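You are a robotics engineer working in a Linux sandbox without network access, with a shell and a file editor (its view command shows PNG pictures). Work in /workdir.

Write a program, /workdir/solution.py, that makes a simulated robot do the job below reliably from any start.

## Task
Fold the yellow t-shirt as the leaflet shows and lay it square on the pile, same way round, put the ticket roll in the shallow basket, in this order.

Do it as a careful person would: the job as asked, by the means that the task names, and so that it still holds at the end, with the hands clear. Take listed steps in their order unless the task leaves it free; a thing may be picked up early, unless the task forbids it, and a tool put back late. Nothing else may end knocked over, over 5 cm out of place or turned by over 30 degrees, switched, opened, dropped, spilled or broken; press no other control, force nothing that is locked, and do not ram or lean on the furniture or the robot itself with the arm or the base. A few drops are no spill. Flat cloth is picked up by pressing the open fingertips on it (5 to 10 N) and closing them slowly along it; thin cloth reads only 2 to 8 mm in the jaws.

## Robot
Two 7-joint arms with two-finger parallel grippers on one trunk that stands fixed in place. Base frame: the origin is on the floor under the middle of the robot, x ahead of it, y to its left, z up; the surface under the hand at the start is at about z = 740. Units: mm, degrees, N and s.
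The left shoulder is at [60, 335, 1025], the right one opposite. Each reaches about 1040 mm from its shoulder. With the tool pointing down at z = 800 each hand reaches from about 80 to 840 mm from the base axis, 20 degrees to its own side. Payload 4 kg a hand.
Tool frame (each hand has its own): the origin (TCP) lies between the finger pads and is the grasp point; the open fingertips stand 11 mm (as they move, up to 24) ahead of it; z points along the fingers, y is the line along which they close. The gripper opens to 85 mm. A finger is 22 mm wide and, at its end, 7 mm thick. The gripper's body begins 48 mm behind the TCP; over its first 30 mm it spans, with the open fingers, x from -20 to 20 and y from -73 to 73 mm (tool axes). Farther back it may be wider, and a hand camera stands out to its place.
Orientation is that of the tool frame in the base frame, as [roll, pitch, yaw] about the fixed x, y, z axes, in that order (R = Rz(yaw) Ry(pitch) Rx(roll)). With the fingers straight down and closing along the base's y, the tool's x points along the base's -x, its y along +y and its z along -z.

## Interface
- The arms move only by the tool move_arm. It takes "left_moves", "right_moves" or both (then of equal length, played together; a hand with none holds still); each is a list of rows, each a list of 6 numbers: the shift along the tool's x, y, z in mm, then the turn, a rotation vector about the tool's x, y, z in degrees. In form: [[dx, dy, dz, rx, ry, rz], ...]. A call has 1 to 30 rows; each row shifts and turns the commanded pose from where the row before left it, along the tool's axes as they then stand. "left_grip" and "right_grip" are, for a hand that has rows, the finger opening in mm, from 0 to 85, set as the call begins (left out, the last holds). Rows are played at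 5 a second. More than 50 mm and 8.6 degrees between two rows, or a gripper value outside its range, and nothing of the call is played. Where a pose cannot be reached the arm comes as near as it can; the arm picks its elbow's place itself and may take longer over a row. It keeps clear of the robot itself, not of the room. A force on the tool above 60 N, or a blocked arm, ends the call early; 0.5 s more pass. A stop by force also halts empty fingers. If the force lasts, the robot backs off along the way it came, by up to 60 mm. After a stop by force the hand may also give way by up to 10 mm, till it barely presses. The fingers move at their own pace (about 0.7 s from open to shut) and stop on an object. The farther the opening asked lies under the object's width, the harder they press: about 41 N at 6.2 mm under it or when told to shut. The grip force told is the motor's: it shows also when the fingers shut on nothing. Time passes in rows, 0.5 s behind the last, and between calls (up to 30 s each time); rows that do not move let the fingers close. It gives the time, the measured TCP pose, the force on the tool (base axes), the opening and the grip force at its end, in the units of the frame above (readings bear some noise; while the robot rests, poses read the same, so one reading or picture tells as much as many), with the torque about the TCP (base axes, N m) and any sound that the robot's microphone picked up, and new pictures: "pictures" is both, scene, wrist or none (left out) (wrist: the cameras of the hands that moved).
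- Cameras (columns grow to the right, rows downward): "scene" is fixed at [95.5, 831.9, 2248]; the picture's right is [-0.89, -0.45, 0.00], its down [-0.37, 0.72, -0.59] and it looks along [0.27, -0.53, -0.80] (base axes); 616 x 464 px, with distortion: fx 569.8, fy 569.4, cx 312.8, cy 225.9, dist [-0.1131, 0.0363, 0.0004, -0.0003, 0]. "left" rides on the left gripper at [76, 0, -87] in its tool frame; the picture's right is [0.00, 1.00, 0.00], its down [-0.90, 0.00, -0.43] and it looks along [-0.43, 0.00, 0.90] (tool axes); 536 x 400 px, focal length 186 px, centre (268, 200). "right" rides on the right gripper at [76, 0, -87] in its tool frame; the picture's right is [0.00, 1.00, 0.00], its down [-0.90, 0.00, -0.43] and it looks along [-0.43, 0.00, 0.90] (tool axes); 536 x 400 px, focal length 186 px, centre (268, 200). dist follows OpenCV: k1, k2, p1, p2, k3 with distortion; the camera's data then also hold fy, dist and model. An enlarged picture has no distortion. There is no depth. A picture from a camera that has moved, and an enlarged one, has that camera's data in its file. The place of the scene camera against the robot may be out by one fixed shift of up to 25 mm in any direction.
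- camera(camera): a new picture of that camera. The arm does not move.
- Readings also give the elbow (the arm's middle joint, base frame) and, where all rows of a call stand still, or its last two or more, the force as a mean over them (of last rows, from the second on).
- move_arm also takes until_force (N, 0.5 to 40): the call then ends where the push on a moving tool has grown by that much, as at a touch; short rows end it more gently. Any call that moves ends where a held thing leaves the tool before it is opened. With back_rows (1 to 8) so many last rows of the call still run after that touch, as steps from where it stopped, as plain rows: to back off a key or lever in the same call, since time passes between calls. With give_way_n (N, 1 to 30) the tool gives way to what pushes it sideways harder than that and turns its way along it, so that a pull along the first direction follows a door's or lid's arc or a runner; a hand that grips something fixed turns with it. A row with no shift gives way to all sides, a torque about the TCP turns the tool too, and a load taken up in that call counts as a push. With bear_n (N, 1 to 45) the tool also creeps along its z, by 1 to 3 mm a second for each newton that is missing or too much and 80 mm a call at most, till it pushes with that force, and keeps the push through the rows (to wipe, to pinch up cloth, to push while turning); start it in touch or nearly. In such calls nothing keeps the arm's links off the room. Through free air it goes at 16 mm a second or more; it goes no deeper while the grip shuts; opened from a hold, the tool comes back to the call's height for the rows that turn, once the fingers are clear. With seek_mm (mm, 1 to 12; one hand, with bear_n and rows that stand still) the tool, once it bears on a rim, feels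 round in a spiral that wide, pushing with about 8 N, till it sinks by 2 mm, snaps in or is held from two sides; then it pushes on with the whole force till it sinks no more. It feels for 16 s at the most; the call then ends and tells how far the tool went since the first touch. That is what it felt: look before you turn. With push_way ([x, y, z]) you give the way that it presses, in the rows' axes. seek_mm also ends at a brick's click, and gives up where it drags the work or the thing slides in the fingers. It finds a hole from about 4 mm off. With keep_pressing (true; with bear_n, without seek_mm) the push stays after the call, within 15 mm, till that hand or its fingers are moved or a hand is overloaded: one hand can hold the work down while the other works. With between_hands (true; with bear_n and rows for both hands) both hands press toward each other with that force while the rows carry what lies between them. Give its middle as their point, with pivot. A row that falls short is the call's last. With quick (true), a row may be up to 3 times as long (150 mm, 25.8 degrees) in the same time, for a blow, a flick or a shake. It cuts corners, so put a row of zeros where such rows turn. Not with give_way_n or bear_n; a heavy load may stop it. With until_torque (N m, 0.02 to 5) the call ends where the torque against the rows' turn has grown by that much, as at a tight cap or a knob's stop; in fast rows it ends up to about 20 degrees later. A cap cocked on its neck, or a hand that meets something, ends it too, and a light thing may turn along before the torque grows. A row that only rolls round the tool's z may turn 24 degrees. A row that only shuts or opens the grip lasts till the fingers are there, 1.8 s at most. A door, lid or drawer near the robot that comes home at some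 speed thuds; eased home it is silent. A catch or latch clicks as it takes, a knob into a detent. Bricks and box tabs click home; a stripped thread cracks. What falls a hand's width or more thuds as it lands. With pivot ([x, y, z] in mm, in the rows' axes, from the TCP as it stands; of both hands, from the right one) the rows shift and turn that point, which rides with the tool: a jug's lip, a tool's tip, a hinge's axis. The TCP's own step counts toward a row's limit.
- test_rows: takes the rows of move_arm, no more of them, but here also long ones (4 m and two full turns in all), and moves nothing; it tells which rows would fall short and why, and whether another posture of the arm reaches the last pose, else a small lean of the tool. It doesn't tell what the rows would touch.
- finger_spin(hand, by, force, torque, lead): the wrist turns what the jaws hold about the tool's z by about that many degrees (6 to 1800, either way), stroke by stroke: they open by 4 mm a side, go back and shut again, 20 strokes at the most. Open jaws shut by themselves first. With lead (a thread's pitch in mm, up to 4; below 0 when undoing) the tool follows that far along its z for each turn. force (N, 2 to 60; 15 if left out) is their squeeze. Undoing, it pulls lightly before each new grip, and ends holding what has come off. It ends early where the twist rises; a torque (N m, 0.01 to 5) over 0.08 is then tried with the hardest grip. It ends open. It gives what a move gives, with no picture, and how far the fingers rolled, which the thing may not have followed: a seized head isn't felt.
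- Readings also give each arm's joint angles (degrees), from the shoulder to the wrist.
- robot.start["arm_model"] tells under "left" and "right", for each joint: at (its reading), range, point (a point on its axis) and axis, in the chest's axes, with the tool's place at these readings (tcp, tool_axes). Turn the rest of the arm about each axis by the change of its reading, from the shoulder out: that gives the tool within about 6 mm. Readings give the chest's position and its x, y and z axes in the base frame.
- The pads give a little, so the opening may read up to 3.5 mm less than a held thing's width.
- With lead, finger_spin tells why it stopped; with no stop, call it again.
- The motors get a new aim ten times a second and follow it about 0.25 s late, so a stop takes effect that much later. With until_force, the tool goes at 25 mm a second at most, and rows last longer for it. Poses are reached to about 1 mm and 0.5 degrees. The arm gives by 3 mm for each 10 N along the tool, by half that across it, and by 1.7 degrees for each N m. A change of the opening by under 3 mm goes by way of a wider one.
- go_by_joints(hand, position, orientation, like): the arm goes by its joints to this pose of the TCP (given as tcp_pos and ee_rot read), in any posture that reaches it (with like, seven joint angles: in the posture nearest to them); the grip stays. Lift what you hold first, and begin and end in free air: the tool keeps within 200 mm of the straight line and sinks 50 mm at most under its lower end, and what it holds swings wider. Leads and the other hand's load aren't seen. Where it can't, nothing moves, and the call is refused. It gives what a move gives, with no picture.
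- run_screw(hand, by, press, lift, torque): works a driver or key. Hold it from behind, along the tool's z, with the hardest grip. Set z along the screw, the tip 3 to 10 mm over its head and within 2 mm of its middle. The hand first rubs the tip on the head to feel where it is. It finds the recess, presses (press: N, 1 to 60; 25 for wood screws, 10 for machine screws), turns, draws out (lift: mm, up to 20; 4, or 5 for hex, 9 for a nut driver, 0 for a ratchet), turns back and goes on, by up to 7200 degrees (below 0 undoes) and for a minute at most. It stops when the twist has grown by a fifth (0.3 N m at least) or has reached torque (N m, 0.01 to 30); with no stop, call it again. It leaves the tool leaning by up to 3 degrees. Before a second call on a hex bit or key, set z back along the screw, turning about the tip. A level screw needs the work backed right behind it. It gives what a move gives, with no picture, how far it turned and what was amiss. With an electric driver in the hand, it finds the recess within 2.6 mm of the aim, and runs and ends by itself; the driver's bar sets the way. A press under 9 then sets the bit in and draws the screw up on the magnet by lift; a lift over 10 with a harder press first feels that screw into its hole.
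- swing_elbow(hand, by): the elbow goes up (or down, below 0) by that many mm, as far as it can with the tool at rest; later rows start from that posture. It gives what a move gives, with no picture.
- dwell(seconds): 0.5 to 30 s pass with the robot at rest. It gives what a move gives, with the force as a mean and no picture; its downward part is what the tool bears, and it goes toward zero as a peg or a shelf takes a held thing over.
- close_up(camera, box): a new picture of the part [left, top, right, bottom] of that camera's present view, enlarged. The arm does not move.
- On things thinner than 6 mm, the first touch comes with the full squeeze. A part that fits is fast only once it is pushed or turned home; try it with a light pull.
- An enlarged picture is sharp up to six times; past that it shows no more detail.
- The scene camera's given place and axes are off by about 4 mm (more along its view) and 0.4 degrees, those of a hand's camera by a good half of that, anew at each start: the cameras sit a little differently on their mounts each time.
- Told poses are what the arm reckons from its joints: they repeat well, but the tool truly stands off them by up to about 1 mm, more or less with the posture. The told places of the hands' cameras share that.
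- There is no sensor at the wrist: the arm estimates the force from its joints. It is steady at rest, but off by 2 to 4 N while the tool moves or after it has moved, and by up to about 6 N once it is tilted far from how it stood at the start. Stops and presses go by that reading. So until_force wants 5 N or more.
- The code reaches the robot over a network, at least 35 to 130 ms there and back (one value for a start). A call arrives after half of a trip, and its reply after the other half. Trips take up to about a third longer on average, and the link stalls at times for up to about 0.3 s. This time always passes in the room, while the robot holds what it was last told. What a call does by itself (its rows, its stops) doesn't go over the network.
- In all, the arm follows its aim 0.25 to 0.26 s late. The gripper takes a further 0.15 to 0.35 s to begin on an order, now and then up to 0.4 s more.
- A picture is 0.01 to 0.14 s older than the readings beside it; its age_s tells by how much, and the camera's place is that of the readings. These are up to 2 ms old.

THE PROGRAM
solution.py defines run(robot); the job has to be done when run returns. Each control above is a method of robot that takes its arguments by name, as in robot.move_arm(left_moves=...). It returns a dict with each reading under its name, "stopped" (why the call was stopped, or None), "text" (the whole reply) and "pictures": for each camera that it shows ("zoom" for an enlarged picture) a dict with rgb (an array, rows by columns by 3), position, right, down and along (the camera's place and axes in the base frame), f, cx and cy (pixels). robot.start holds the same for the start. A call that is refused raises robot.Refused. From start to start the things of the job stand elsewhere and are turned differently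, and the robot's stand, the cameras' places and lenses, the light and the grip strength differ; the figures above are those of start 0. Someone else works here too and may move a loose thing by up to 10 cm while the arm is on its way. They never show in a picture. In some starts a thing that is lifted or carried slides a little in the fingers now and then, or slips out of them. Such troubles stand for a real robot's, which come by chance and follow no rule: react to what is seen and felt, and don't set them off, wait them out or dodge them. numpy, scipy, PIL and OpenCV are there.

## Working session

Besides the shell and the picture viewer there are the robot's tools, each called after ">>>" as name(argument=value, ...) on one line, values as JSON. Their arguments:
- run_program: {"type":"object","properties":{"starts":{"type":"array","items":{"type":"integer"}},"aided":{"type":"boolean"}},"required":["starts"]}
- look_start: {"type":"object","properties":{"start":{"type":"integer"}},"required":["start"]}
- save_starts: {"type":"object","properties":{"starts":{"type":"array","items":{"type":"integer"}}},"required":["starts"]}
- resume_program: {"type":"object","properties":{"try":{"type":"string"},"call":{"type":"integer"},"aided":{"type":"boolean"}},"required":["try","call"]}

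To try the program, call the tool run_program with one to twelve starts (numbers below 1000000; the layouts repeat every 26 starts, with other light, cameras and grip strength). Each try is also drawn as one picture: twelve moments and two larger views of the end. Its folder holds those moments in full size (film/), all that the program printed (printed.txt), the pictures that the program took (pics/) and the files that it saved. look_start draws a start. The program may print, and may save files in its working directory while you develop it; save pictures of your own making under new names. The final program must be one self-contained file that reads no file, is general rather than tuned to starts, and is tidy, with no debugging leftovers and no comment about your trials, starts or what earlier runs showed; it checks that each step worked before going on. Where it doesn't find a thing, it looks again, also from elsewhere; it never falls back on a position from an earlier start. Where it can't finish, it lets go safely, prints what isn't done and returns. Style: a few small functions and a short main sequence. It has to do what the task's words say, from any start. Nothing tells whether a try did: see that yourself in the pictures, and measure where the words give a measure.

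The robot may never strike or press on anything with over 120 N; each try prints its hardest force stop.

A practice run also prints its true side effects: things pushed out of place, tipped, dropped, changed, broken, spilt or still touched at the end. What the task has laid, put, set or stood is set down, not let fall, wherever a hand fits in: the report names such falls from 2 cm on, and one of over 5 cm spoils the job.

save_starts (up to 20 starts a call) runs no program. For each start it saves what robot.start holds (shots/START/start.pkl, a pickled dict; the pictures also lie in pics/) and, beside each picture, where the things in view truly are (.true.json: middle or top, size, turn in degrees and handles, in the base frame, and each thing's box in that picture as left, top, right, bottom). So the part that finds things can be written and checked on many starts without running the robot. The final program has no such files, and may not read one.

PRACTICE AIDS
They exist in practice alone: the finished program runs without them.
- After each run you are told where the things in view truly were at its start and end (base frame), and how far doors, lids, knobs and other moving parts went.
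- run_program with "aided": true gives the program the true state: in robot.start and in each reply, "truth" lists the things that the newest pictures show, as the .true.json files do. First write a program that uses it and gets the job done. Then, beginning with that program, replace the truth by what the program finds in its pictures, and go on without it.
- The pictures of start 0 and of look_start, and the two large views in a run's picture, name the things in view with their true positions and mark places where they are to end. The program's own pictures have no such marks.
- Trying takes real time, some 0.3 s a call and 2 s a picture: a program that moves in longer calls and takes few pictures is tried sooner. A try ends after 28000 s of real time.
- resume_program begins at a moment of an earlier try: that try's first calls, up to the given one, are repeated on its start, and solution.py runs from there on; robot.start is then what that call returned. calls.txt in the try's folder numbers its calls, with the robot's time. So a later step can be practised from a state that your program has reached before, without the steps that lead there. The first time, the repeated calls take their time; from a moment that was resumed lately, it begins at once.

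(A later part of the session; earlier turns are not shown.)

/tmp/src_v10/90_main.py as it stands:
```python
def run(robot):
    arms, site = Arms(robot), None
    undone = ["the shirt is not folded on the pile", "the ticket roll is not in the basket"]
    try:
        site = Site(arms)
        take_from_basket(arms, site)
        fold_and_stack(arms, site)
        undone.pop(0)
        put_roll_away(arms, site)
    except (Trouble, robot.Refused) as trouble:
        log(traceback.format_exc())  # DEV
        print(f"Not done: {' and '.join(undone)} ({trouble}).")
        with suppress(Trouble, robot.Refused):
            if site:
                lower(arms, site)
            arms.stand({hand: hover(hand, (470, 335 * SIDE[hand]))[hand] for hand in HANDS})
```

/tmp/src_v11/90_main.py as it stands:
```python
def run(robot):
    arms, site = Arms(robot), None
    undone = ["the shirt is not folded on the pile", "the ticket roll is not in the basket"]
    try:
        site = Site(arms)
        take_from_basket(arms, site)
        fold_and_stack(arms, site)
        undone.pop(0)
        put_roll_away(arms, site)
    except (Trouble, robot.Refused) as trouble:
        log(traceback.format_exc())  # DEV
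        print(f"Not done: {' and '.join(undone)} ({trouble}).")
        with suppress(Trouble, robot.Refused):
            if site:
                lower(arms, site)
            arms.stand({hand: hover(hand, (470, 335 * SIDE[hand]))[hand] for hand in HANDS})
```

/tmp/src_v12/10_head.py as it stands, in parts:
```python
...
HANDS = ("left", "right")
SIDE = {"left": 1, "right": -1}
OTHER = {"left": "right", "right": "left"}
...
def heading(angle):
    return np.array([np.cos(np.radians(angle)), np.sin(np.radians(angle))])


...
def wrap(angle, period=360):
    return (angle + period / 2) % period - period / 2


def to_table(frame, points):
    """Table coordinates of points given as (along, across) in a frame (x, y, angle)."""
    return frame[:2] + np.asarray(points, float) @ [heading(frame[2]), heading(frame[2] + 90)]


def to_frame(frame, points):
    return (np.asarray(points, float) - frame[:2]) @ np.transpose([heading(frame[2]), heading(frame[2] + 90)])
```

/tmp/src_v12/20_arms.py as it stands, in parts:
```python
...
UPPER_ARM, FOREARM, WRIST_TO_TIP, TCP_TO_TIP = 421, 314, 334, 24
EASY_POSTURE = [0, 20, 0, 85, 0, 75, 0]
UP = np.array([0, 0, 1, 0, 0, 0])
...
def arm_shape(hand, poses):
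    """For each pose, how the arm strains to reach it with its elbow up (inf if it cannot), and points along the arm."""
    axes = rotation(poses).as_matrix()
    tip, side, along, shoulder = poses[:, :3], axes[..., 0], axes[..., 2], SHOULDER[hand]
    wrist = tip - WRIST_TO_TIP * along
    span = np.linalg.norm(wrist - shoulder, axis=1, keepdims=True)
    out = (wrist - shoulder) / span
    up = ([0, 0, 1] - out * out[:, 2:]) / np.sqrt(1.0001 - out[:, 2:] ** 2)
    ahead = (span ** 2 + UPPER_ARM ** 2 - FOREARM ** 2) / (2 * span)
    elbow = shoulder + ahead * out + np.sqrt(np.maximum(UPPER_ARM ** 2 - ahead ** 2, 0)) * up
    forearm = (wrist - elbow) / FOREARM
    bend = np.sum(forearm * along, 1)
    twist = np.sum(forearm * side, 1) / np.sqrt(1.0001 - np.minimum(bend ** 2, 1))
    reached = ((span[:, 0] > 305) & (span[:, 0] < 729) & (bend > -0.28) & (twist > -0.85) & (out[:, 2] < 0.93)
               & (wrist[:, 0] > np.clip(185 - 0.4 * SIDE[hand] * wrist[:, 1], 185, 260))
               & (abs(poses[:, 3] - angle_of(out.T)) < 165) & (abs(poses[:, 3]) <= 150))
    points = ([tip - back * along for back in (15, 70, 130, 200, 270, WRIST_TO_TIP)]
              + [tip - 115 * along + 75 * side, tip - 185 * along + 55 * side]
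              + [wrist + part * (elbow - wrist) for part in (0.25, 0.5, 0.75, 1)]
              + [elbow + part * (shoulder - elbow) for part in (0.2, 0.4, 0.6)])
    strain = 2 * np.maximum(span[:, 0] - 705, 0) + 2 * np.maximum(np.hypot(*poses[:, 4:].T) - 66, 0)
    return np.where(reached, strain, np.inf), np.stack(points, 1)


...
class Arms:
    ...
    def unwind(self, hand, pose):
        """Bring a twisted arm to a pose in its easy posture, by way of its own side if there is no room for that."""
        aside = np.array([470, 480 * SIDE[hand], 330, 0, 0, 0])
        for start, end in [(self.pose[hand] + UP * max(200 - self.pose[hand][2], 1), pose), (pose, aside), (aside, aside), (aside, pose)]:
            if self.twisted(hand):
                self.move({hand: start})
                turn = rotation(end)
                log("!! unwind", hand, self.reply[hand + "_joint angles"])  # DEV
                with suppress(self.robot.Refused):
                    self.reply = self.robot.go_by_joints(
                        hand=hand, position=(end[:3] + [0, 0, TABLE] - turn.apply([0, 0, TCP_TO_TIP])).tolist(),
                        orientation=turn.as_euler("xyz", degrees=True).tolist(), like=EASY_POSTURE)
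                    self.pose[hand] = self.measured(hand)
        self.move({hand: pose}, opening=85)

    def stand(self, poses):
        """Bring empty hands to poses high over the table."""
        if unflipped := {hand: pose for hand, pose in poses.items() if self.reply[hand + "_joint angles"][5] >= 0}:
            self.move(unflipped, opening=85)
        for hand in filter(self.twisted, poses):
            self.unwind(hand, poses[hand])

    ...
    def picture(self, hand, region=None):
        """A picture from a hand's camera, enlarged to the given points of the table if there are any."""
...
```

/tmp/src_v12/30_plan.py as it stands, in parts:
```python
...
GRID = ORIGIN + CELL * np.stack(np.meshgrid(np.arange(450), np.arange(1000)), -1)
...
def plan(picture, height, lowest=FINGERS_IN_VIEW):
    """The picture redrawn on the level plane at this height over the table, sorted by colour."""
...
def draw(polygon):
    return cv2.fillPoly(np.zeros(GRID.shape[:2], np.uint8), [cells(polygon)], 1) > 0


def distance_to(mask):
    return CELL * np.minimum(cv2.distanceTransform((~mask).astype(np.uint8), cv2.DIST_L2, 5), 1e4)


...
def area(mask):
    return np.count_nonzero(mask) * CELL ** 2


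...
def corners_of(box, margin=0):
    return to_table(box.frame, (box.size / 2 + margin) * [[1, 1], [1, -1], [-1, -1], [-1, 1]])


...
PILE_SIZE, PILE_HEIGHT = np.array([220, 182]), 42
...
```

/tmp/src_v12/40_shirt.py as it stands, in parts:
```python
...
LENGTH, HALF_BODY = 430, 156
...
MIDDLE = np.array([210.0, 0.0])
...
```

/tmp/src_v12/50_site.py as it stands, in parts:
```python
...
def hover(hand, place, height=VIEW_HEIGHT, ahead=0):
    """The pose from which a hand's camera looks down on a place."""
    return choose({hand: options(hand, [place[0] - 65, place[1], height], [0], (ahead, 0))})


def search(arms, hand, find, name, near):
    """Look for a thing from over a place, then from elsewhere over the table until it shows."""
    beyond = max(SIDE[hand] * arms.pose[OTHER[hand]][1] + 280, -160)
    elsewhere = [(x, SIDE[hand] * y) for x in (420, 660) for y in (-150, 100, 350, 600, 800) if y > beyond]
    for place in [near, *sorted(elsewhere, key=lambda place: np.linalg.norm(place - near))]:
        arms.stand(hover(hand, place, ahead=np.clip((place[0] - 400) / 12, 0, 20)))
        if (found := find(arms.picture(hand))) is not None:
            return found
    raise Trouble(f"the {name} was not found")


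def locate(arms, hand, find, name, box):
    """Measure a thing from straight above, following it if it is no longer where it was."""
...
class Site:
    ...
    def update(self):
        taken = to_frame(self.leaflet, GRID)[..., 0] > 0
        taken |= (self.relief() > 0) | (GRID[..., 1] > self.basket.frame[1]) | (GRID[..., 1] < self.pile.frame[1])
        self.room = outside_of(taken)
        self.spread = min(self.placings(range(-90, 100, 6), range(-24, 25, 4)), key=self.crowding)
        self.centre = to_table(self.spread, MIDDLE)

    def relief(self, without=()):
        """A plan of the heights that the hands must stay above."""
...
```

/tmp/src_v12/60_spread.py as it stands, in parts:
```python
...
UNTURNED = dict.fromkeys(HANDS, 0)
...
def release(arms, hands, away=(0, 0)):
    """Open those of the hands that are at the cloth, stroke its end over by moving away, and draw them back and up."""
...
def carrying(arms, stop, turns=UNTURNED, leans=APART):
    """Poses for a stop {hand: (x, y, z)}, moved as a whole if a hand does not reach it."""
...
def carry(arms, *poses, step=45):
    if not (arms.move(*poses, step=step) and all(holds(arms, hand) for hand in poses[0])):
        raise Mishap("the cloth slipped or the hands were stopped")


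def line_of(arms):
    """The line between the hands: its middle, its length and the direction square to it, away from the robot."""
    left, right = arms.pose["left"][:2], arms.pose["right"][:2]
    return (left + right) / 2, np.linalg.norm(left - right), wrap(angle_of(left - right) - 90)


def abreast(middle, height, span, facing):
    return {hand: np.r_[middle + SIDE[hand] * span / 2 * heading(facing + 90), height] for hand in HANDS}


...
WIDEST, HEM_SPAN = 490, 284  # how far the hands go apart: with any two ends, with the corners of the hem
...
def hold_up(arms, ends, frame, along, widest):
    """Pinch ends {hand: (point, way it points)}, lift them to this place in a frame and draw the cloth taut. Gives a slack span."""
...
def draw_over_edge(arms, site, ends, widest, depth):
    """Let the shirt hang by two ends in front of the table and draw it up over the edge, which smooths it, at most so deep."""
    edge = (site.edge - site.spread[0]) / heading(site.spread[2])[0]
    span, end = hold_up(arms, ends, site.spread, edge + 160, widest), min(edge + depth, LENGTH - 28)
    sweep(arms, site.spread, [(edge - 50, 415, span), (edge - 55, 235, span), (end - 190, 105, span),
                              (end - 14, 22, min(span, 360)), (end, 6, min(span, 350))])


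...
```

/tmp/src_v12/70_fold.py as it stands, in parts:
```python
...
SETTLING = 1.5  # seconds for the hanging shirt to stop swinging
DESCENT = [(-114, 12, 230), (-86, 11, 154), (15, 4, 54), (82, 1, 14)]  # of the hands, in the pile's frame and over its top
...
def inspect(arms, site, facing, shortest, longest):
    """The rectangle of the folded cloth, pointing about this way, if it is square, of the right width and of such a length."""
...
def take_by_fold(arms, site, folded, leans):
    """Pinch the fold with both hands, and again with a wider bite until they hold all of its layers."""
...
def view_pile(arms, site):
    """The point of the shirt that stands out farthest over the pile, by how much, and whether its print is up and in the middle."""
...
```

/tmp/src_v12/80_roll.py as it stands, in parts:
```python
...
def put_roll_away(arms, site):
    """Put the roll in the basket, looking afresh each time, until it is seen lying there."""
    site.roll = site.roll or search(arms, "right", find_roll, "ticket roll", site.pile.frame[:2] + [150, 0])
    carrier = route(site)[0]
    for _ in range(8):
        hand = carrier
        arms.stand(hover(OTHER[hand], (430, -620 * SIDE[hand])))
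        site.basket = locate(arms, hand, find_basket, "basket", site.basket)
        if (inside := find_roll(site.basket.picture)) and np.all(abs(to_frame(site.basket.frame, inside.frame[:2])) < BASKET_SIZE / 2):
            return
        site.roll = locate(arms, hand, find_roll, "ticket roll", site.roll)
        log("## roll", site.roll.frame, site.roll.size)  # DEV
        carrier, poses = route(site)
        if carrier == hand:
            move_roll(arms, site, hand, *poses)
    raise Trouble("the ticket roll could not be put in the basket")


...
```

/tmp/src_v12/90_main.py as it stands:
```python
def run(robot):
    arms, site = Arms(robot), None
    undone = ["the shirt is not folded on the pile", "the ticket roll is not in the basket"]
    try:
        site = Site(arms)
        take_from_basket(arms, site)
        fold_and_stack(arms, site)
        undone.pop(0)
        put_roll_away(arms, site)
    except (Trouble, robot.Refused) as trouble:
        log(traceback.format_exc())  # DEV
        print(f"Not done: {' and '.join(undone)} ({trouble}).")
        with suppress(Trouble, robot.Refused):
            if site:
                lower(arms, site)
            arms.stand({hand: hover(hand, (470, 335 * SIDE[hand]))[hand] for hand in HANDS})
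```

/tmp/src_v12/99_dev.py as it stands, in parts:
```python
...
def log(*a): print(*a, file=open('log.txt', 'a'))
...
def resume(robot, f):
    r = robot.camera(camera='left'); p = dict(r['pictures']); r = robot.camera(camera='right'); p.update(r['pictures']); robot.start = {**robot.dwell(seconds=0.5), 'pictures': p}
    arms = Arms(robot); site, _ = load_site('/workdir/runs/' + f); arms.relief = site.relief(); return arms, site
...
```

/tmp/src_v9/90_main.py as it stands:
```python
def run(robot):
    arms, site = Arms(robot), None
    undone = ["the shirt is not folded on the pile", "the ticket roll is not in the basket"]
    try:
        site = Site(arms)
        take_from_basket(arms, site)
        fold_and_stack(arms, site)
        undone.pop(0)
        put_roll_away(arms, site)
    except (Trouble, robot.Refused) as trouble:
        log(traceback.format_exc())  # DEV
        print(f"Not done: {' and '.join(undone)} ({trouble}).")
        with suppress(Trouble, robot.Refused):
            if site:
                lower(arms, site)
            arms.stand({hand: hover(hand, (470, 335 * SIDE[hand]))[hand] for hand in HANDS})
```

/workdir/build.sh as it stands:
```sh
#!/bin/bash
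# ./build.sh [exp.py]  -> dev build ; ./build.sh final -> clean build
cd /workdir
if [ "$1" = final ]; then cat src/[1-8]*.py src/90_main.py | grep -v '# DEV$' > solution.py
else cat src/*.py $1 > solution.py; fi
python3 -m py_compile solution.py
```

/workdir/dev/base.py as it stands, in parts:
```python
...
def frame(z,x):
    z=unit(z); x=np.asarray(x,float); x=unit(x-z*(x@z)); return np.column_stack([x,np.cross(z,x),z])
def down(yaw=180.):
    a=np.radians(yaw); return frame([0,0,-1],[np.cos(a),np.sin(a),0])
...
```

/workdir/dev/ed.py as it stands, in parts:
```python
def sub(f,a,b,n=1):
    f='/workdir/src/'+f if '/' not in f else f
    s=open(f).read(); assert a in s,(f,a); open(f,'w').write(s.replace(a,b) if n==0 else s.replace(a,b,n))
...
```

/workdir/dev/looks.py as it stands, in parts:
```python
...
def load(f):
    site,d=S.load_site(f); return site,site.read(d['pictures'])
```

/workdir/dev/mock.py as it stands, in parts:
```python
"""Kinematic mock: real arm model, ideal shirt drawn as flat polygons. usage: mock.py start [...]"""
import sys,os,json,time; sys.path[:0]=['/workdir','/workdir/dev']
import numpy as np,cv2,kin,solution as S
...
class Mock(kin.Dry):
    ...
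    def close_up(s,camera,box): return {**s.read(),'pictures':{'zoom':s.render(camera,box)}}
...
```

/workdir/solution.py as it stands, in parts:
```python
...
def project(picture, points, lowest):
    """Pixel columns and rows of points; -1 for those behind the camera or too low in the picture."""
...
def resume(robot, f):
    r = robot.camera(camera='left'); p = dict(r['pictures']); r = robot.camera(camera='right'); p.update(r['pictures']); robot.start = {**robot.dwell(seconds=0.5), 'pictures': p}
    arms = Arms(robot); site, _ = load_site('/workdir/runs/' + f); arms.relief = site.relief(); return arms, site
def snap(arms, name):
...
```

View /workdir/pics/m.png

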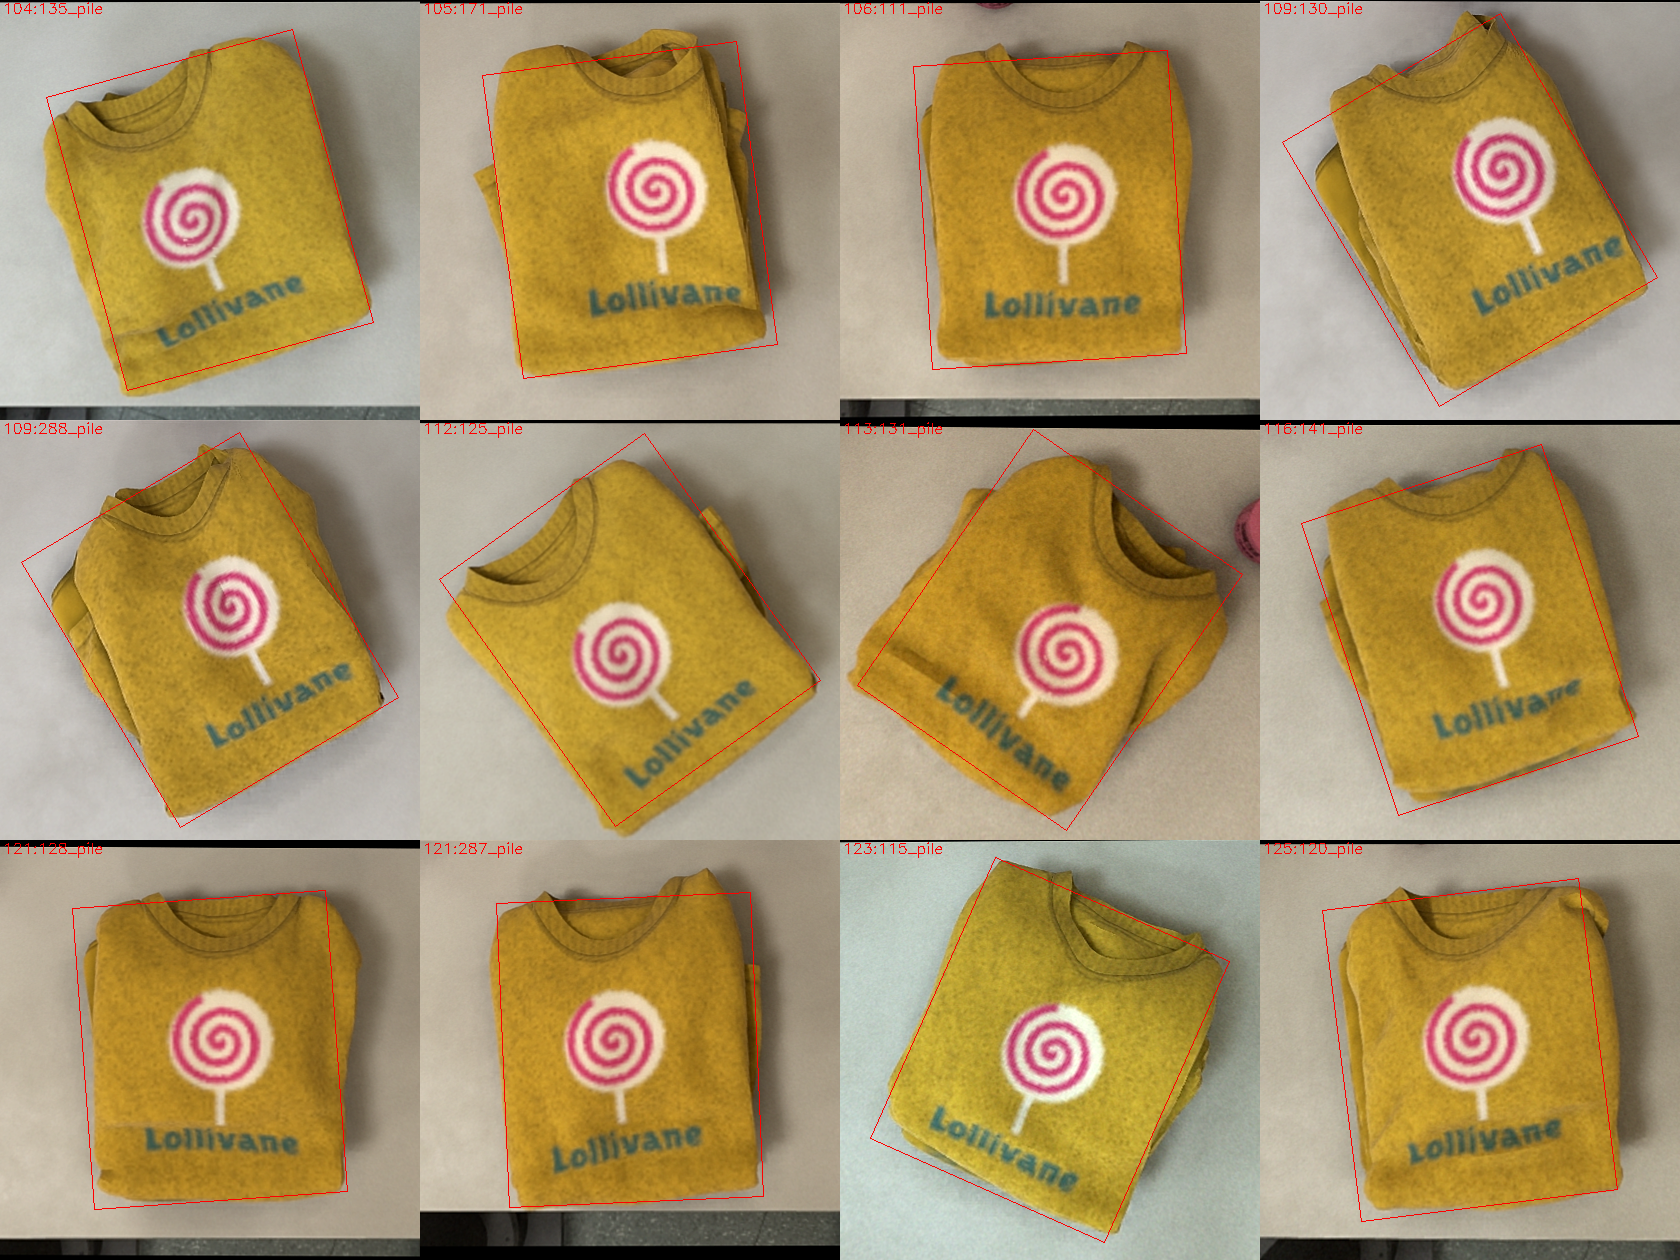

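```bash
cd /workdir && cat > /tmp/e1.py <<'EOF'
import sys; sys.path.insert(0,'/workdir/dev')
from ed import *
sub('20_arms.py','''    strain = 2 * np.maximum(span[:, 0] - 705, 0) + 2 * np.maximum(np.hypot(*poses[:, 4:].T) - 66, 0)
''','''    behind = tip - (WRIST_TO_TIP + FOREARM) * along
    strain = (2 * np.maximum(span[:, 0] - 705, 0) + 2 * np.maximum(np.hypot(*poses[:, 4:].T) - 66, 0)
              + 0.2 * np.maximum(OFF_TRUNK - np.hypot(np.maximum(behind[:, 0], 0), behind[:, 1]), 0))
''')
sub('20_arms.py','''EASY_POSTURE =''','''OFF_TRUNK = 150  # how far an elbow in line with the hand is to stay from the robot's axis
EASY_POSTURE =''')
sub('20_arms.py','aside = np.array([470, 480 * SIDE[hand], 330, 0, 0, 0])','aside = np.array([470, 380 * SIDE[hand], 330, 0, 0, 0])')
sub('50_site.py','for y in (-150, 100, 350, 600, 800) if y > beyond]','for y in (-150, 100, 350) if y > beyond]')
sub('80_roll.py','''        arms.stand(hover(OTHER[hand], (430, -620 * SIDE[hand])))
''','''        arms.stand(hover(OTHER[hand], (430, site.basket.frame[1] + 260 if hand == "right" else site.pile.frame[1] - 100)))
''')
sub('50_site.py','''        self.centre = to_table(self.spread, MIDDLE)
''','''        self.centre = to_table(self.spread, MIDDLE)
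        self.passage = distance_to(draw(corners_of(self.pile)))[draw(corners_of(self.basket))].min()
''')
sub('60_spread.py','''    span, end = hold_up(arms, ends, site.spread, edge + 160, widest), min(edge + depth, LENGTH - 28)
''','''    span = min(hold_up(arms, ends, site.spread, edge + 160, widest), max(site.passage - 80, HEM_SPAN))
    end = min(edge + depth, LENGTH - 28)
''')
EOF
cp -r src /tmp/src_v12b; python3 /tmp/e1.py; grep -h "^## site" runs/0*/log.txt | awk '!s[substr($0,1,14)]++' | cut -c1-170 | head -70; ls dev; cat dev/mockhooks.py
```

```text
## site [462.2 147.1  77.4] [ 447.2 -504.5  197.1] [216.9 179.4] None 286.0 [ 650.6 -108.3  -10.8] spread [ 202.  -144.5   -8. ]
## site [462.1 144.6  77.5] [ 447.2 -504.5  197.1] [216.9 179.4] None 286.0 [ 650.6 -108.3  -10.8] spread [ 202.  -144.5   -8. ]
## site [461.3 144.   77.5] [ 447.2 -504.5  197.1] [216.9 179.4] None 286.0 [ 650.6 -108.3  -10.8] spread [ 202.  -144.5   -8. ]
## site [487. 382. -90.] [ 482.3 -315.6  188.7] [217.4 179.2] [ 729.  -330.   -63.4] 286.0 [751.   59.    4.9] spread [292.    4.4   4. ]
## site [486. 383. -90.] [ 482.3 -315.6  188.7] [217.4 179.2] [ 729.  -330.   -63.4] 286.0 [751.   59.    4.9] spread [292.    4.4   4. ]
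## site [519.3  95.8  59. ] [ 540.9 -554.1  209.7] [219.8 182.6] [ 742.2 -545.6  -71.6] 340.0 [ 808.5 -172.4   -2.2] spread [ 334.  -244.1    0. ]
## site [520.6  91.   59. ] [ 540.9 -554.1  209.7] [219.8 182.6] [ 742.2 -545.6  -71.6] 340.0 [ 808.5 -172.4   -2.2] spread [ 334.  -244.1    0. ]
## site [520.3  92.8  59. ] [ 540.9 -554.1  209.7] [219.8 182.6] [ 742.2 -545.6  -71.6] 340.0 [ 808.5 -172.4   -2.2] spread [ 334.  -244.1    0. ]
## site [628.4 354.8  62.8] [ 579.3 -334.4  182.4] [215.  180.2] [ 776.8 -260.6  -63.4] 392.0 [843.5  73.4  10.8] spread [392.  -14.4   8. ]
## site [629.6 355.7  63. ] [ 579.3 -334.4  182.4] [215.  180.2] [ 776.8 -260.6  -63.4] 392.0 [843.5  73.4  10.8] spread [392.  -14.4   8. ]
## site [630.1 354.7  62.9] [ 579.3 -334.4  182.4] [215.  180.2] [ 776.8 -260.6  -63.4] 392.0 [843.5  73.4  10.8] spread [392.  -14.4   8. ]
## site [462.5 146.9  77.5] [ 447.2 -504.5  197.1] [216.9 179.4] None 286.0 [ 649.5 -108.6  -10.7] spread [ 208.  -144.5   -4. ]
## site [461.7 143.3  77.4] [ 447.2 -504.5  197.1] [216.9 179.4] None 286.0 [ 649.5 -108.6  -10.7] spread [ 208.  -144.5   -4. ]
## site [461.8 143.5  77.5] [ 447.2 -504.5  197.1] [216.9 179.4] None 286.0 [ 649.5 -108.6  -10.7] spread [ 208.  -144.5   -4. ]
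## site [478.9 461.6  80.8] [ 461.1 -290.4  157.9] [219.5 180.6] [ 743.5 -157.5  -45. ] 288.0 [711.4 169.6  15.4] spread [288.    9.6  16. ]
## site [478.7 463.2  80.8] [ 461.1 -290.4  157.9] [219.5 180.6] [ 743.5 -157.5  -45. ] 288.0 [711.4 169.6  15.4] spread [288.    9.6  16. ]
## site [479.2 462.3  80.5] [ 461.1 -290.4  157.9] [219.5 180.6] [ 743.5 -157.5  -45. ] 288.0 [711.4 169.6  15.4] spread [288.    9.6  16. ]
## site [519.2  96.2  59.1] [ 541.8 -554.7  210.7] [220.4 181.7] [ 741.4 -546.8  -63.4] 338.0 [ 809.2 -172.3   -2.3] spread [ 332.  -244.7    0. ]
## site [520.2  92.3  59. ] [ 541.8 -554.7  210.7] [220.4 181.7] [ 741.4 -546.8  -63.4] 338.0 [ 809.2 -172.3   -2.3] spread [ 332.  -244.7    0. ]
## site [627.7 354.4  63.1] [ 580.8 -334.3  182.4] [215.7 180.1] [ 777.2 -261.4  -63.4] 392.0 [843.5  73.4  10.8] spread [392.  -14.3   8. ]
## site [629.3 355.6  63. ] [ 580.8 -334.3  182.4] [215.7 180.1] [ 777.2 -261.4  -63.4] 392.0 [843.5  73.4  10.8] spread [392.  -14.3   8. ]
## site [545. 223. -90.] [ 481.4 -390.1  216.6] [220.  181.2] [ 705. -378.  -90.] 290.0 [744.7 -94.5   0.9] spread [278.  -90.1   0. ]
## site [543.9 224.2 -89.4] [ 481.4 -390.1  216.6] [220.  181.2] [ 705. -378.  -90.] 290.0 [744.7 -94.5   0.9] spread [278.  -90.1   0. ]
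## site [544. 224. -90.] [ 481.4 -390.1  216.6] [220.  181.2] [ 705. -378.  -90.] 290.0 [744.7 -94.5   0.9] spread [284.  -90.1   0. ]
## site [462.6 146.8  77.5] [ 447.4 -504.6  197.4] [217.  179.1] None 286.0 [ 650.3 -108.5  -10.7] spread [ 202.  -124.6   -8. ]
## site [461.6 143.3  77.5] [ 447.4 -504.6  197.4] [217.  179.1] None 286.0 [ 650.3 -108.5  -10.7] spread [ 202.  -144.6   -4. ]
## site [462.  143.7  77.5] [ 447.4 -504.6  197.4] [217.  179.1] None 286.0 [ 650.3 -108.5  -10.7] spread [ 202.  -124.6   -8. ]
## site [626.1 160.  -55.1] [ 571.9 -638.3  197.9] [218.1 179.9] [ 778. -456.  -90.] 388.0 [ 848.5 -218.6   -0.7] spread [ 388.  -178.3    0. ]
## site [629.1 155.2 -55.2] [ 571.9 -638.3  197.9] [218.1 179.9] [ 778. -456.  -90.] 388.0 [ 848.5 -218.6   -0.7] spread [ 388.  -188.3    0. ]
## site [401.2 720.7  74.5] [392.6 -99.5 187.6] [219.3 183.5] [718.8 -41.1 -53.1] 242.0 [646.2 394.5  -6.4] spread [188.  260.5  -4. ]
## site [402.3 736.2  73.8] [392.6 -99.5 187.6] [219.3 183.5] [718.8 -41.1 -53.1] 242.0 [646.2 394.5  -6.4] spread [188.  260.5  -4. ]
## site [402.8 735.9  73.8] [392.6 -99.5 187.6] [219.3 183.5] [718.8 -41.1 -53.1] 242.0 [646.2 394.5  -6.4] spread [188.  260.5  -4. ]
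## site [488.7 192.7  67.8] [ 434.4 -591.   183.5] [219.  182.7] [ 754.8 -441.6  -63.4] 290.0 [ 729.2 -170.6    1.7] spread [ 278. -181.    0.]
## site [489.1 194.8  67.8] [ 434.4 -591.   183.5] [219.  182.7] [ 754.8 -441.6  -63.4] 290.0 [ 729.2 -170.6    1.7] spread [ 278. -181.    0.]
## site [487.8 196.4  67.8] [ 434.4 -591.   183.5] [219.  182.7] [ 754.8 -441.6  -63.4] 290.0 [ 729.2 -170.6    1.7] spread [ 278. -181.    0.]
## site [521.   92.6  59. ] [ 541.5 -554.7  209.7] [219.3 182.3] [ 741.8 -546.5  -66. ] 340.0 [ 810.  -171.6   -2.3] spread [ 334.  -244.7    0. ]
## site [520.7  91.7  58.8] [ 541.5 -554.7  209.7] [219.3 182.3] [ 741.8 -546.5  -66. ] 340.0 [ 810.  -171.6   -2.3] spread [ 334.  -244.7    0. ]
## site [462.7 146.9  77.3] [ 447.7 -504.5  197.4] [216.4 179.1] None 286.0 [ 650.4 -108.8  -10.8] spread [ 202.  -144.5   -4. ]
## site [625.9 159.8 -55.1] [ 571.6 -638.   197.5] [217.8 180.2] [ 776. -456.  -90.] 388.0 [ 834.4 -218.    -1.6] spread [ 376. -178.    0.]
## site [629.5 154.9 -55.1] [ 571.6 -638.   197.5] [217.8 180.2] [ 776. -456.  -90.] 388.0 [ 834.4 -218.    -1.6] spread [ 376. -188.    0.]
## site [401.3 720.3  74.4] [391.8 -99.1 187.3] [219.7 184. ] [718.1 -41.9 -49.4] 242.0 [645.8 394.2  -6.3] spread [188.  240.9  -4. ]
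## site [402.2 736.   73.9] [391.8 -99.1 187.3] [219.7 184. ] [718.1 -41.9 -49.4] 242.0 [645.8 394.2  -6.3] spread [188.  240.9  -4. ]
## site [453.1 461.6 -61.8] [ 439.5 -308.7  187.1] [219.5 181.3] [ 630.4 -262.8  -63.4] 286.0 [669.4 108.7   0.5] spread [232.   21.3   0. ]
## site [452.7 462.9 -61.9] [ 439.5 -308.7  187.1] [219.5 181.3] [ 630.4 -262.8  -63.4] 286.0 [669.4 108.7   0.5] spread [232.   21.3   0. ]
## site [519.4  96.   59. ] [ 541.6 -555.8  210.7] [219.9 181.3] [ 742.9 -545.8  -76. ] 338.0 [ 808.5 -172.2   -2.2] spread [ 332.  -245.8    0. ]
## site [520.5  92.5  59. ] [ 541.6 -555.8  210.7] [219.9 181.3] [ 742.9 -545.8  -76. ] 338.0 [ 808.5 -172.2   -2.2] spread [ 332.  -245.8    0. ]
## site [462.3 113.4  83.7] [ 457.7 -500.5  168.7] [215.6 178.7] [ 567. -665.  -90.] 290.0 [ 749.2 -190.1  -10.6] spread [ 278.  -190.5  -12. ]
## site [460.1 107.7  83.7] [ 457.7 -500.5  168.7] [215.6 178.7] [ 567. -665.  -90.] 290.0 [ 749.2 -190.1  -10.6] spread [ 278.  -190.5  -12. ]
## site [460.3 107.9  83.7] [ 457.7 -500.5  168.7] [215.6 178.7] [ 567. -665.  -90.] 290.0 [ 749.2 -190.1  -10.6] spread [ 278.  -190.5  -12. ]
## site [626.  160.2 -55. ] [ 571.8 -638.2  197.9] [218.1 179.8] [ 776. -456.  -90.] 386.0 [ 835.3 -218.    -1.6] spread [ 380.  -168.2    0. ]
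## site [629.4 155.1 -55.2] [ 571.8 -638.2  197.9] [218.1 179.8] [ 776. -456.  -90.] 386.0 [ 835.3 -218.    -1.6] spread [ 380.  -178.2    0. ]
## site [402.5 736.1  73.9] [ 393.6 -100.7  189.5] [221.  181.8] [719.5 -40.7 -56.3] 242.0 [645.9 394.5  -6.3] spread [188.  259.3  -4. ]
## site [453.2 461.7 -61.8] [ 439.4 -308.8  187.1] [219.8 181.6] [ 631.5 -262.1  -76. ] 286.0 [669.4 108.6   0.5] spread [232.   21.2   0. ]
## site [452.8 462.7 -61.8] [ 439.4 -308.8  187.1] [219.8 181.6] [ 631.5 -262.1  -76. ] 286.0 [669.4 108.6   0.5] spread [232.   21.2   0. ]
## site [519.1  95.9  59.1] [ 540.5 -554.9  209.3] [218.6 182.7] [ 742.2 -545.6  -71.6] 338.0 [ 809.7 -171.9   -2.3] spread [ 332.  -244.9    0. ]
## site [520.4  92.6  59. ] [ 540.5 -554.9  209.3] [218.6 182.7] [ 742.2 -545.6  -71.6] 338.0 [ 809.7 -171.9   -2.3] spread [ 332.  -244.9    0. ]
## site [469.6 388.8  72.6] [ 443.4 -398.3  184.8] [215.3 179.2] [ 619. -166.  -90.] 290.0 [710.7  87.6   0.9] spread [260.   41.7   0. ]
## site [469.1 389.2  72.6] [ 443.4 -398.3  184.8] [215.3 179.2] [ 619. -166.  -90.] 290.0 [710.7  87.6   0.9] spread [260.   41.7   0. ]
## site [450.7 230.5 -63.8] [ 443.8 -554.4  184.9] [218.5 182.6] [ 635.9 -503.5  -76. ] 288.0 [ 728.  -133.7    2.7] spread [ 276.  -184.4    4. ]
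## site [449.8 230.1 -63.9] [ 443.8 -554.4  184.9] [218.5 182.6] [ 635.9 -503.5  -76. ] 288.0 [ 728.  -133.7    2.7] spread [ 276.  -184.4    4. ]
## site [453.  462.7 -61.9] [ 437.5 -307.9  186.3] [218.3 181.9] [ 631.4 -261.6  -76. ] 286.0 [668.9 109.    0.3] spread [232.   12.1   0. ]
## site [458.7 152.   77.5] [ 450.6 -503.5  195.9] [215.6 180.1] None 292.0 [ 653.1 -108.4  -10.5] spread [ 208.  -143.5   -4. ]
## site [457.9 148.2  77.5] [ 450.6 -503.5  195.9] [215.6 180.1] None 292.0 [ 653.1 -108.4  -10.5] spread [ 208.  -143.5   -4. ]
## site [513.7 349.4  79.7] [ 443.4 -361.5  173.7] [221.  182.1] [ 747. -232.  -45.] 292.0 [731.5  64.3   6.4] spread [280.  -21.5   4. ]
## site [512.8 349.9  79.7] [ 443.4 -361.5  173.7] [221.  182.1] [ 747. -232.  -45.] 292.0 [731.5  64.3   6.4] spread [280.  -21.5   4. ]
## site [618.8 161.1 -55.2] [ 578.  -637.6  197.9] [221.3 181.1] [ 782. -460.  -90.] 392.0 [ 855.2 -220.3   -0.9] spread [ 392.  -187.6    0. ]
## site [623.6 153.7 -55.1] [ 578.  -637.6  197.9] [221.3 181.1] [ 782. -460.  -90.] 392.0 [ 855.2 -220.3   -0.9] spread [ 392.  -187.6    0. ]
## site [557.6 360.1 -83.3] [ 543.4 -402.7  176.6] [217.3 179.2] [ 776.1 -370.3  -71.6] 392.0 [846.9  50.8  -4.3] spread [386.   -2.7  -4. ]
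## site [558.4 361.9 -83.3] [ 543.4 -402.7  176.6] [217.3 179.2] [ 776.1 -370.3  -71.6] 392.0 [846.9  50.8  -4.3] spread [386.   -2.7  -4. ]
## site [392.1 721.6  74.4] [392.7 -96.2 189.5] [222.6 183.2] [712.8 -38.6 -63.4] 234.0 [636.7 394.5  -6.1] spread [180.  263.8  -4. ]
base.py
cache.py
dry.py
ed.py
ex.py
fin.py
gap.py
hems.py
hems2.py
hm.py
kin.py
looks.py
mm.py
mock.py
mockhooks.py
mont.py
neck.py
pv.py
raw.py
rv.py
st.py
st2.py
t1.py
t2.py
t3.py
t4.py
t5.py
t6.py
t7.py
truth.pkl
tv.py
v1.py
def h_trail(arms,site,hand,*a):
    e=arms.pose[hand][:2]; m.shirt=[S.to_table(np.r_[e,S.angle_of(site.centre-e)],[(-10,0),(100,70),(200,80),(390,0),(200,-60),(80,-50)])]
def h_lay(arms,site,*a):
    m.stage+=1; m.taut=320; f=np.r_[S.line_of(arms)[0],site.spread[2]]; m.stitch=None
    if m.stage==1: m.shirt=[S.to_table(f,[(10,190),(10,-190),(-120,-140),(-270,-70),(-200,100)])]
    elif m.stage==2:
        g=np.r_[S.to_table(f,(110,0)),f[2]+180]; m.shirt=[S.to_table(g,np.maximum(S.OUTLINE,[100,-999]))]; m.stitch=g
    elif m.stage==-2:
        g=np.r_[0,0,f[2]-102.5]; g[:2]=S.to_table(f,(12,-168))-S.to_table(g,(430,156)); m.shirt=[S.to_table(g,S.OUTLINE)]; m.stitch=g
    else: m.frame=site.spread+[-5,3,1]; m.shirt=[S.to_table(m.frame,S.OUTLINE)]
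after('trail',h_trail); after('draw_over_edge',h_lay); m.stitch=None

def h_side(arms,site,seen,frame,side):
    m.frame=frame; m.shirt=[S.to_table(frame,np.minimum(S.OUTLINE,[999,90]))] if side==1 else [rect(np.r_[S.to_table(frame,(212,0)),frame[2]],424,180)]
def h_fold(arms,flights,parts):
    if len(parts)==2: m.shirt=[rect(np.r_[S.to_table(m.crease,(-105,0)),m.crease[2]],218,180)]
def h_pile(*a): m.shirt=[]; m.extra=[(np.r_[S.to_table(np.array(m.L[1],float),(-18,0)),m.L[1][2]],62)]
def h_roll(arms,site,hand,*a): m.roll=a[-2][hand][:2]
after('fold_side',h_side); after('swing',h_fold); after('lay_on_pile',h_pile); after('move_roll',h_roll)
S.collar_beyond=lambda a,c:setattr(m,"crease",c) or 214
if 'resume(' in open('/workdir/exp.py').read() and hasattr(S,'experiment'): m.shirt=[S.to_table(np.array([290,11,15.4]),S.OUTLINE)]
```

```bash
cd /workdir && cat exp.py | head -30; grep -n "^11[0-9] \|^12[0-5] " runs/037_start112/calls.txt | cut -c1-150; ./lg 037_start112 108 126 200
cat > exp.py <<'EOF'

def experiment(robot):
    arms, site = resume(robot, '037_start112/n111_box.pkl')
    folded = inspect(arms, site, 0, 150, 300)
    site.pile = locate(arms, "right", find_pile, "pile", site.pile)
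    arms.relief = site.relief()
    pile, facing = site.pile.frame, folded.frame[2]
    leans = {"left": (0, -27), "right": (0, 0)}
    take_by_fold(arms, site, folded, leans)
    middle, span, _ = line_of(arms)
    lift = [abreast(middle - back * heading(facing), height, span, facing) for back, height in [(50, 90), (110, 275)]]
    turns, tipped = dict.fromkeys(HANDS, wrap(pile[2] - 180 - facing)), {hand: np.add(lean, (15, 0)) for hand, lean in leans.items()}
    def path(aside, turns):
        return [carrying(arms, abreast(to_table(pile, (a, b + k * aside)), PILE_HEIGHT + h, span, pile[2] - 180), turns, tipped) for (a, b, h), k in zip(DESCENT, (1, 1, .5, 0))]
    def shot(name, scene=True):
        ps = {h: arms.picture(h) for h in HANDS}
        if scene: ps['scene'] = robot.close_up(camera='scene', box=[250, 150, 450, 300])['pictures']['zoom']
        pickle.dump(dict(pictures=ps, pile=pile, pose=dict(arms.pose)), open(name + '.pkl', 'wb'))
        out = []
        for h in HANDS:
            pink = plan(ps[h], PILE_HEIGHT + 20, lowest=1).pink & draw(corners_of(site.pile))
            out.append((area(pink), to_frame(pile, GRID[pink]).mean(0) if area(pink) else np.zeros(2)))
        log('##', name, out); return max(out, key=lambda o: o[0])[1][1]
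    over, *down = path(0, turns)
    carry(arms, *[carrying(arms, stop, leans=leans) for stop in lift], over, step=32)
    robot.dwell(seconds=SETTLING); shot('a_hang')
    carry(arms, *down[:2], step=28); shot('b_mid', False)
    carry(arms, down[2], step=28); off = shot('c_down')
    over2, *down2 = path(-1.1 * off, UNTURNED)
    carry(arms, down[1], down[0], over2, step=32); robot.dwell(seconds=SETTLING); shot('d_hang', False)
    carry(arms, *down2, step=28); shot('e_down', False)
    release(arms, HANDS, away=20 * heading(pile[2]))
    view_pile(arms, site)
EOF
./build.sh exp.py
```

```text
def experiment(robot):
    arms = Arms(robot); site = Site(arms); arms.relief = site.relief()
    look = {hand: hover(hand, (530, site.centre[1] + 170 * SIDE[hand]), 385, 3)[hand] for hand in HANDS}
    for pose, like in [([309,-6,122,17,0,-33], [18,22,-18,131,113,-23,-169]), (look['left'], [71,36,97,72,141,-106,-166])]:
        arms.stand(look); stand_aside(arms, site, 'right')
        pose = np.array(pose, float); turn = rotation(pose)
        with suppress(robot.Refused):
            arms.reply = robot.go_by_joints(hand='left', position=(pose[:3] + [0, 0, TABLE] - turn.apply([0, 0, TCP_TO_TIP])).tolist(), orientation=turn.as_euler("xyz", degrees=True).tolist(), like=like)
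        arms.pose['left'] = arms.measured('left'); log('## pose', arms.pose['left'])
        arms.move({'right': np.array([628,6,120,0,12,-30.]) if pose[2] < 200 else look['right']})
        log('## joints', arms.reply['left_joint angles'])
        arms.stand(look)
        log('## joints', arms.reply['left_joint angles'], arms.pose['left'])
110:110 214.9 s close_up
111:111 215.0 s close_up
112:112 216.8 s move_arm
113:113 216.8 s close_up
114:114 220.8 s move_arm
115:115 221.7 s move_arm
116:116 222.5 s move_arm
117:117 223.3 s move_arm
118:118 224.9 s move_arm
119:119 230.6 s move_arm
120:120 232.6 s dwell
121:121 235.6 s move_arm
122:122 238.0 s move_arm
123:123 239.5 s move_arm
124:124 242.7 s move_arm
125:125 242.8 s close_up
108 [1749|214.7] look>stand l[464 80 1148][-1 3 0] F[1 0 0] w85.2 r[463 -260 1150][0 3 0] F[-1 0 -1] w84.9 
## n111_box area 37108.0 {'box': (([416.4,-92.5,1.6]),([207.1,178. ])),'bulge': 10,'dent': 7}
112 [1753|216.8] locate>stand r[413 -390 1055][0 0 0] F[-1 0 -1] w84.9 
114 [1761|220.8] pinch>press l[502 -14 790][-89 1 -33] F[2 0 -1] w41.9 r[506 -151 791][-88 0 0] F[-2 0 -1] w42.5 
115 [1771|221.7] pinch>press l[502 -14 771][-89 1 -33] F[0 1 7] w42.5 r[506 -152 770][-89 0 0] F[0 -1 3] w42.8 
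116 [1778|222.5] pinch>press l[502 -14 771][-89 1 -33] F[1 0 8] w42.5 r[506 -151 770][-89 0 0] F[-1 -1 4] w42.8 
117 [1785|223.3] pinch>press l[502 -14 771][-89 1 -33] F[1 0 8] w42.5 r[506 -151 769][-89 0 0] F[-2 -1 6] w42.8 
118 [1811|224.9] pinch>grip l[502 -15 773][-89 1 -33] F[-1 1 9] w8.1 r[507 -151 771][-89 1 0] F[-1 -1 8] w7.1 
119 [1884|230.6] lay_on_pile>carry l[535 -273 1031][-55 15 -27] F[1 0 -1] w6.8 r[609 -386 1037][-55 12 6] F[-1 0 -2] w7.1 
121 [1940|235.6] lay_on_pile>carry l[368 -378 820][-55 15 -27] F[1 1 5] w7.1 r[443 -491 821][-55 12 6] F[-1 -1 0] w7.1 GUARD 1
122 [1968|238] release>grip l[366 -376 818][-55 15 -27] F[2 0 0] w36.0 r[444 -491 824][-54 12 6] F[-2 -1 0] w36.0 
123 [1980|239.5] lay_on_pile>release l[350 -376 915][-55 15 -27] F[1 0 0] w36.0 r[421 -506 924][-54 12 6] F[-1 0 -2] w36.0 
124 [1983|242.7] view_pile>stand l[435 81 1113][0 0 0] F[1 0 0] w85.2 r[413 -390 1055][0 0 0] F[-1 0 -1] w85.2 
## n125_pile area 38588.0 {'pile': (([479.3,-390.2,215.5]),([216.3,179.6])),'overhang': 11,'printed': (1808,None),'at': ([11.7,-18.7]),'ext': ([-107.4,-86. ,104.2,116.7,-101.8,-85.3,77.4,97.6])}
126 [1988|246.9] put_roll_away>stand l[368 619 1113][0 0 0] F[1 1 1] w85.2 
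```

>>> resume_program(try="037_start112", call=111)

```text
start 112: the program ran to its end; ended at 258 s after 36 calls; force stops 0; side effects: none; picture: runs/038_start112/film.png
truly, at the start (base frame, mm): yellow t-shirt middle [550.0, 226.0, 782.0], its own corners (two of the hem, then the upper outer ends) [[532.0, 192.0, 746.0], [542.0, 250.0, 745.0], [525.0, 311.0, 745.0], [598.0, 175.0, 745.0]], the middle of its top edge [540.0, 271.0, 796.0], 18% lying open; ticket roll middle [705.0, -381.0, 755.0], turned -57.0 degrees; shallow basket middle [540.0, 227.0, 770.0], turned -89.0 degrees; raffle lollipop carton middle [780.0, 325.0, 890.0], turned -92.0 degrees; folded yellow t-shirt middle [481.0, -388.0, 771.0], turned -55.0 degrees; folded yellow t-shirt middle [485.0, -382.0, 750.0], turned -57.0 degrees; raffle lollipop carton middle [780.0, 325.0, 790.0], turned -88.0 degrees
truly, at the end (base frame, mm): yellow t-shirt middle [466.0, -399.0, 797.0], its own corners (two of the hem, then the upper outer ends) [[494.0, -330.0, 797.0], [537.0, -395.0, 785.0], [539.0, -380.0, 802.0], [456.0, -352.0, 793.0]], the middle of its top edge [550.0, -318.0, 783.0], 28% lying open; ticket roll middle [705.0, -381.0, 755.0], turned -57.0 degrees; folded yellow t-shirt middle [471.0, -392.0, 771.0], turned -52.0 degrees; folded yellow t-shirt middle [475.0, -386.0, 750.0], turned -55.0 degrees; shallow basket middle [540.0, 227.0, 770.0], turned -89.0 degrees
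```

```bash
cd /workdir; ./lg 038_start112 1 60 230; cat > dev/hold.py <<'EOF'
import sys,pickle,cv2,numpy as np,glob; sys.path.insert(0,'/workdir')
import solution as S
ims=[]
def pv(p,pile,R=170,W=400):
    c=pile[:2]; k=W/(2*R); a,b=np.meshgrid(R-np.arange(W)/k,R-np.arange(W)/k,indexing='ij'); P=np.dstack([a+c[0],b+c[1],np.full(a.shape,802)])
    im=cv2.remap(np.ascontiguousarray(p['rgb'][...,::-1]),*S.project(p,P,9),2)
    q=lambda p:(int((R-(p[1]-c[1]))*k),int((R-(p[0]-c[0]))*k))
    cv2.polylines(im,[np.array([q(x) for x in S.corners_of(S.SimpleNamespace(frame=pile,size=S.PILE_SIZE))])],True,(0,0,255),1); return im
for f in sorted(glob.glob('/workdir/runs/'+sys.argv[1]+'/[a-e]_*.pkl')):
    d=pickle.load(open(f,'rb'))
    for h,p in d['pictures'].items():
        im=cv2.resize(p['rgb'][...,::-1],(400,400)) if 'hang' in f else pv(p,d['pile']); cv2.putText(im,f.split('/')[-1]+h,(2,13),0,.5,(0,0,255),1); ims.append(im)
for f in glob.glob('/workdir/runs/'+sys.argv[1]+'/n*pile.pkl'): ims.append(pv(pickle.load(open(f,'rb'))['pictures'][0],d['pile']))
while len(ims)%5: ims.append(ims[0]*0)
cv2.imwrite('/workdir/pics/m.png',np.vstack([np.hstack(ims[i:i+5]) for i in range(0,len(ims),5)]))
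EOF
python3 dev/hold.py 038_start112
```

```text
4 [1550|218] look>stand l[463 80 1149][0 3 0] F[1 0 1] w85.2 r[464 -260 1149][0 3 0] F[-2 1 0] w84.9 
## n007_box area 37088.0 {'box': (([416.3,-92.3,1.5]),([206.7,178.1])),'bulge': 10,'dent': 7}
8 [1554|220] locate>stand r[415 -392 1054][0 0 0] F[-1 -1 -1] w84.9 
10 [1560|224] pinch>press l[501 -14 791][-89 1 -33] F[1 0 1] w41.9 r[508 -154 790][-88 0 0] F[-1 -1 -1] w42.5 
11 [1566|225] pinch>press l[502 -14 772][-88 1 -34] F[1 0 4] w41.9 r[508 -153 770][-88 0 0] F[-2 0 3] w42.8 
12 [1572|225.8] pinch>press l[502 -14 771][-88 1 -34] F[1 0 7] w42.5 r[508 -152 770][-88 0 0] F[-2 -1 5] w42.8 
13 [1601|228.8] pinch>grip l[502 -15 773][-89 1 -33] F[0 0 8] w9.3 r[508 -152 772][-88 0 0] F[-2 0 8] w7.1 
14 [1652|235.3] experiment>carry l[536 -268 1033][-54 15 -33] F[1 2 -1] w8.4 r[611 -382 1037][-53 15 0] F[0 0 -2] w6.8 
## a_hang [((1820.0),([18.8,-15.5])),((1456.0),([19.3,2.5]))]
19 [1700|241.1] experiment>carry l[427 -341 858][-54 15 -33] F[2 0 0] w8.4 r[503 -454 861][-53 15 0] F[-2 0 0] w6.8 
## b_mid [((2376.0),([-55.4,7.7])),((412.0),([-48.3,6.8]))]
22 [1719|242.6] experiment>carry l[373 -379 823][-53 15 -33] F[2 0 3] w8.7 r[448 -492 822][-54 15 0] F[-1 0 0] w6.8 GUARD 3
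## c_down [((2380.0),([2.9,3.4])),((212.0),([22. ,-51.2]))]
26 [1758|246.4] experiment>carry l[534 -266 1032][-54 15 -33] F[0 0 1] w8.4 r[609 -379 1037][-53 15 0] F[-2 1 -2] w6.8 
## d_hang [((1880.0),([24.9,-16.8])),((1500.0),([24.6,1.6]))]
30 [1801|251.9] experiment>carry l[374 -378 822][-53 15 -33] F[3 1 4] w8.7 r[448 -492 822][-53 15 0]  w6.8 GUARD 3
## e_down [((2628.0),([-9.7,8.1])),((308.0),([21.3,-33.4]))]
33 [1812|253.2] release>grip l[373 -378 822][-53 15 -33] F[1 -1 -1] w35.6 r[448 -491 824][-53 15 0] F[-1 0 -1] w36.0 
34 [1819|254.5] experiment>release l[355 -375 918][-54 15 -33] F[1 0 0] w35.6 r[423 -503 925][-54 15 0] F[-2 0 -1] w36.0 
35 [1821|257.5] view_pile>stand l[435 80 1114][0 0 -1] F[1 0 0] w84.9 r[416 -391 1056][0 0 0] F[-1 -1 -1] w85.2 
## n036_pile area 38028.0 {'pile': (([480.8,-390.6,216.6]),([218.3,179.7])),'overhang': 10,'printed': (1800,None),'at': ([11.5,-11.6]),'ext': ([-103.5,-84.7,104.3,119.7,-96.8,-82. ,79.5,92.5])}
```

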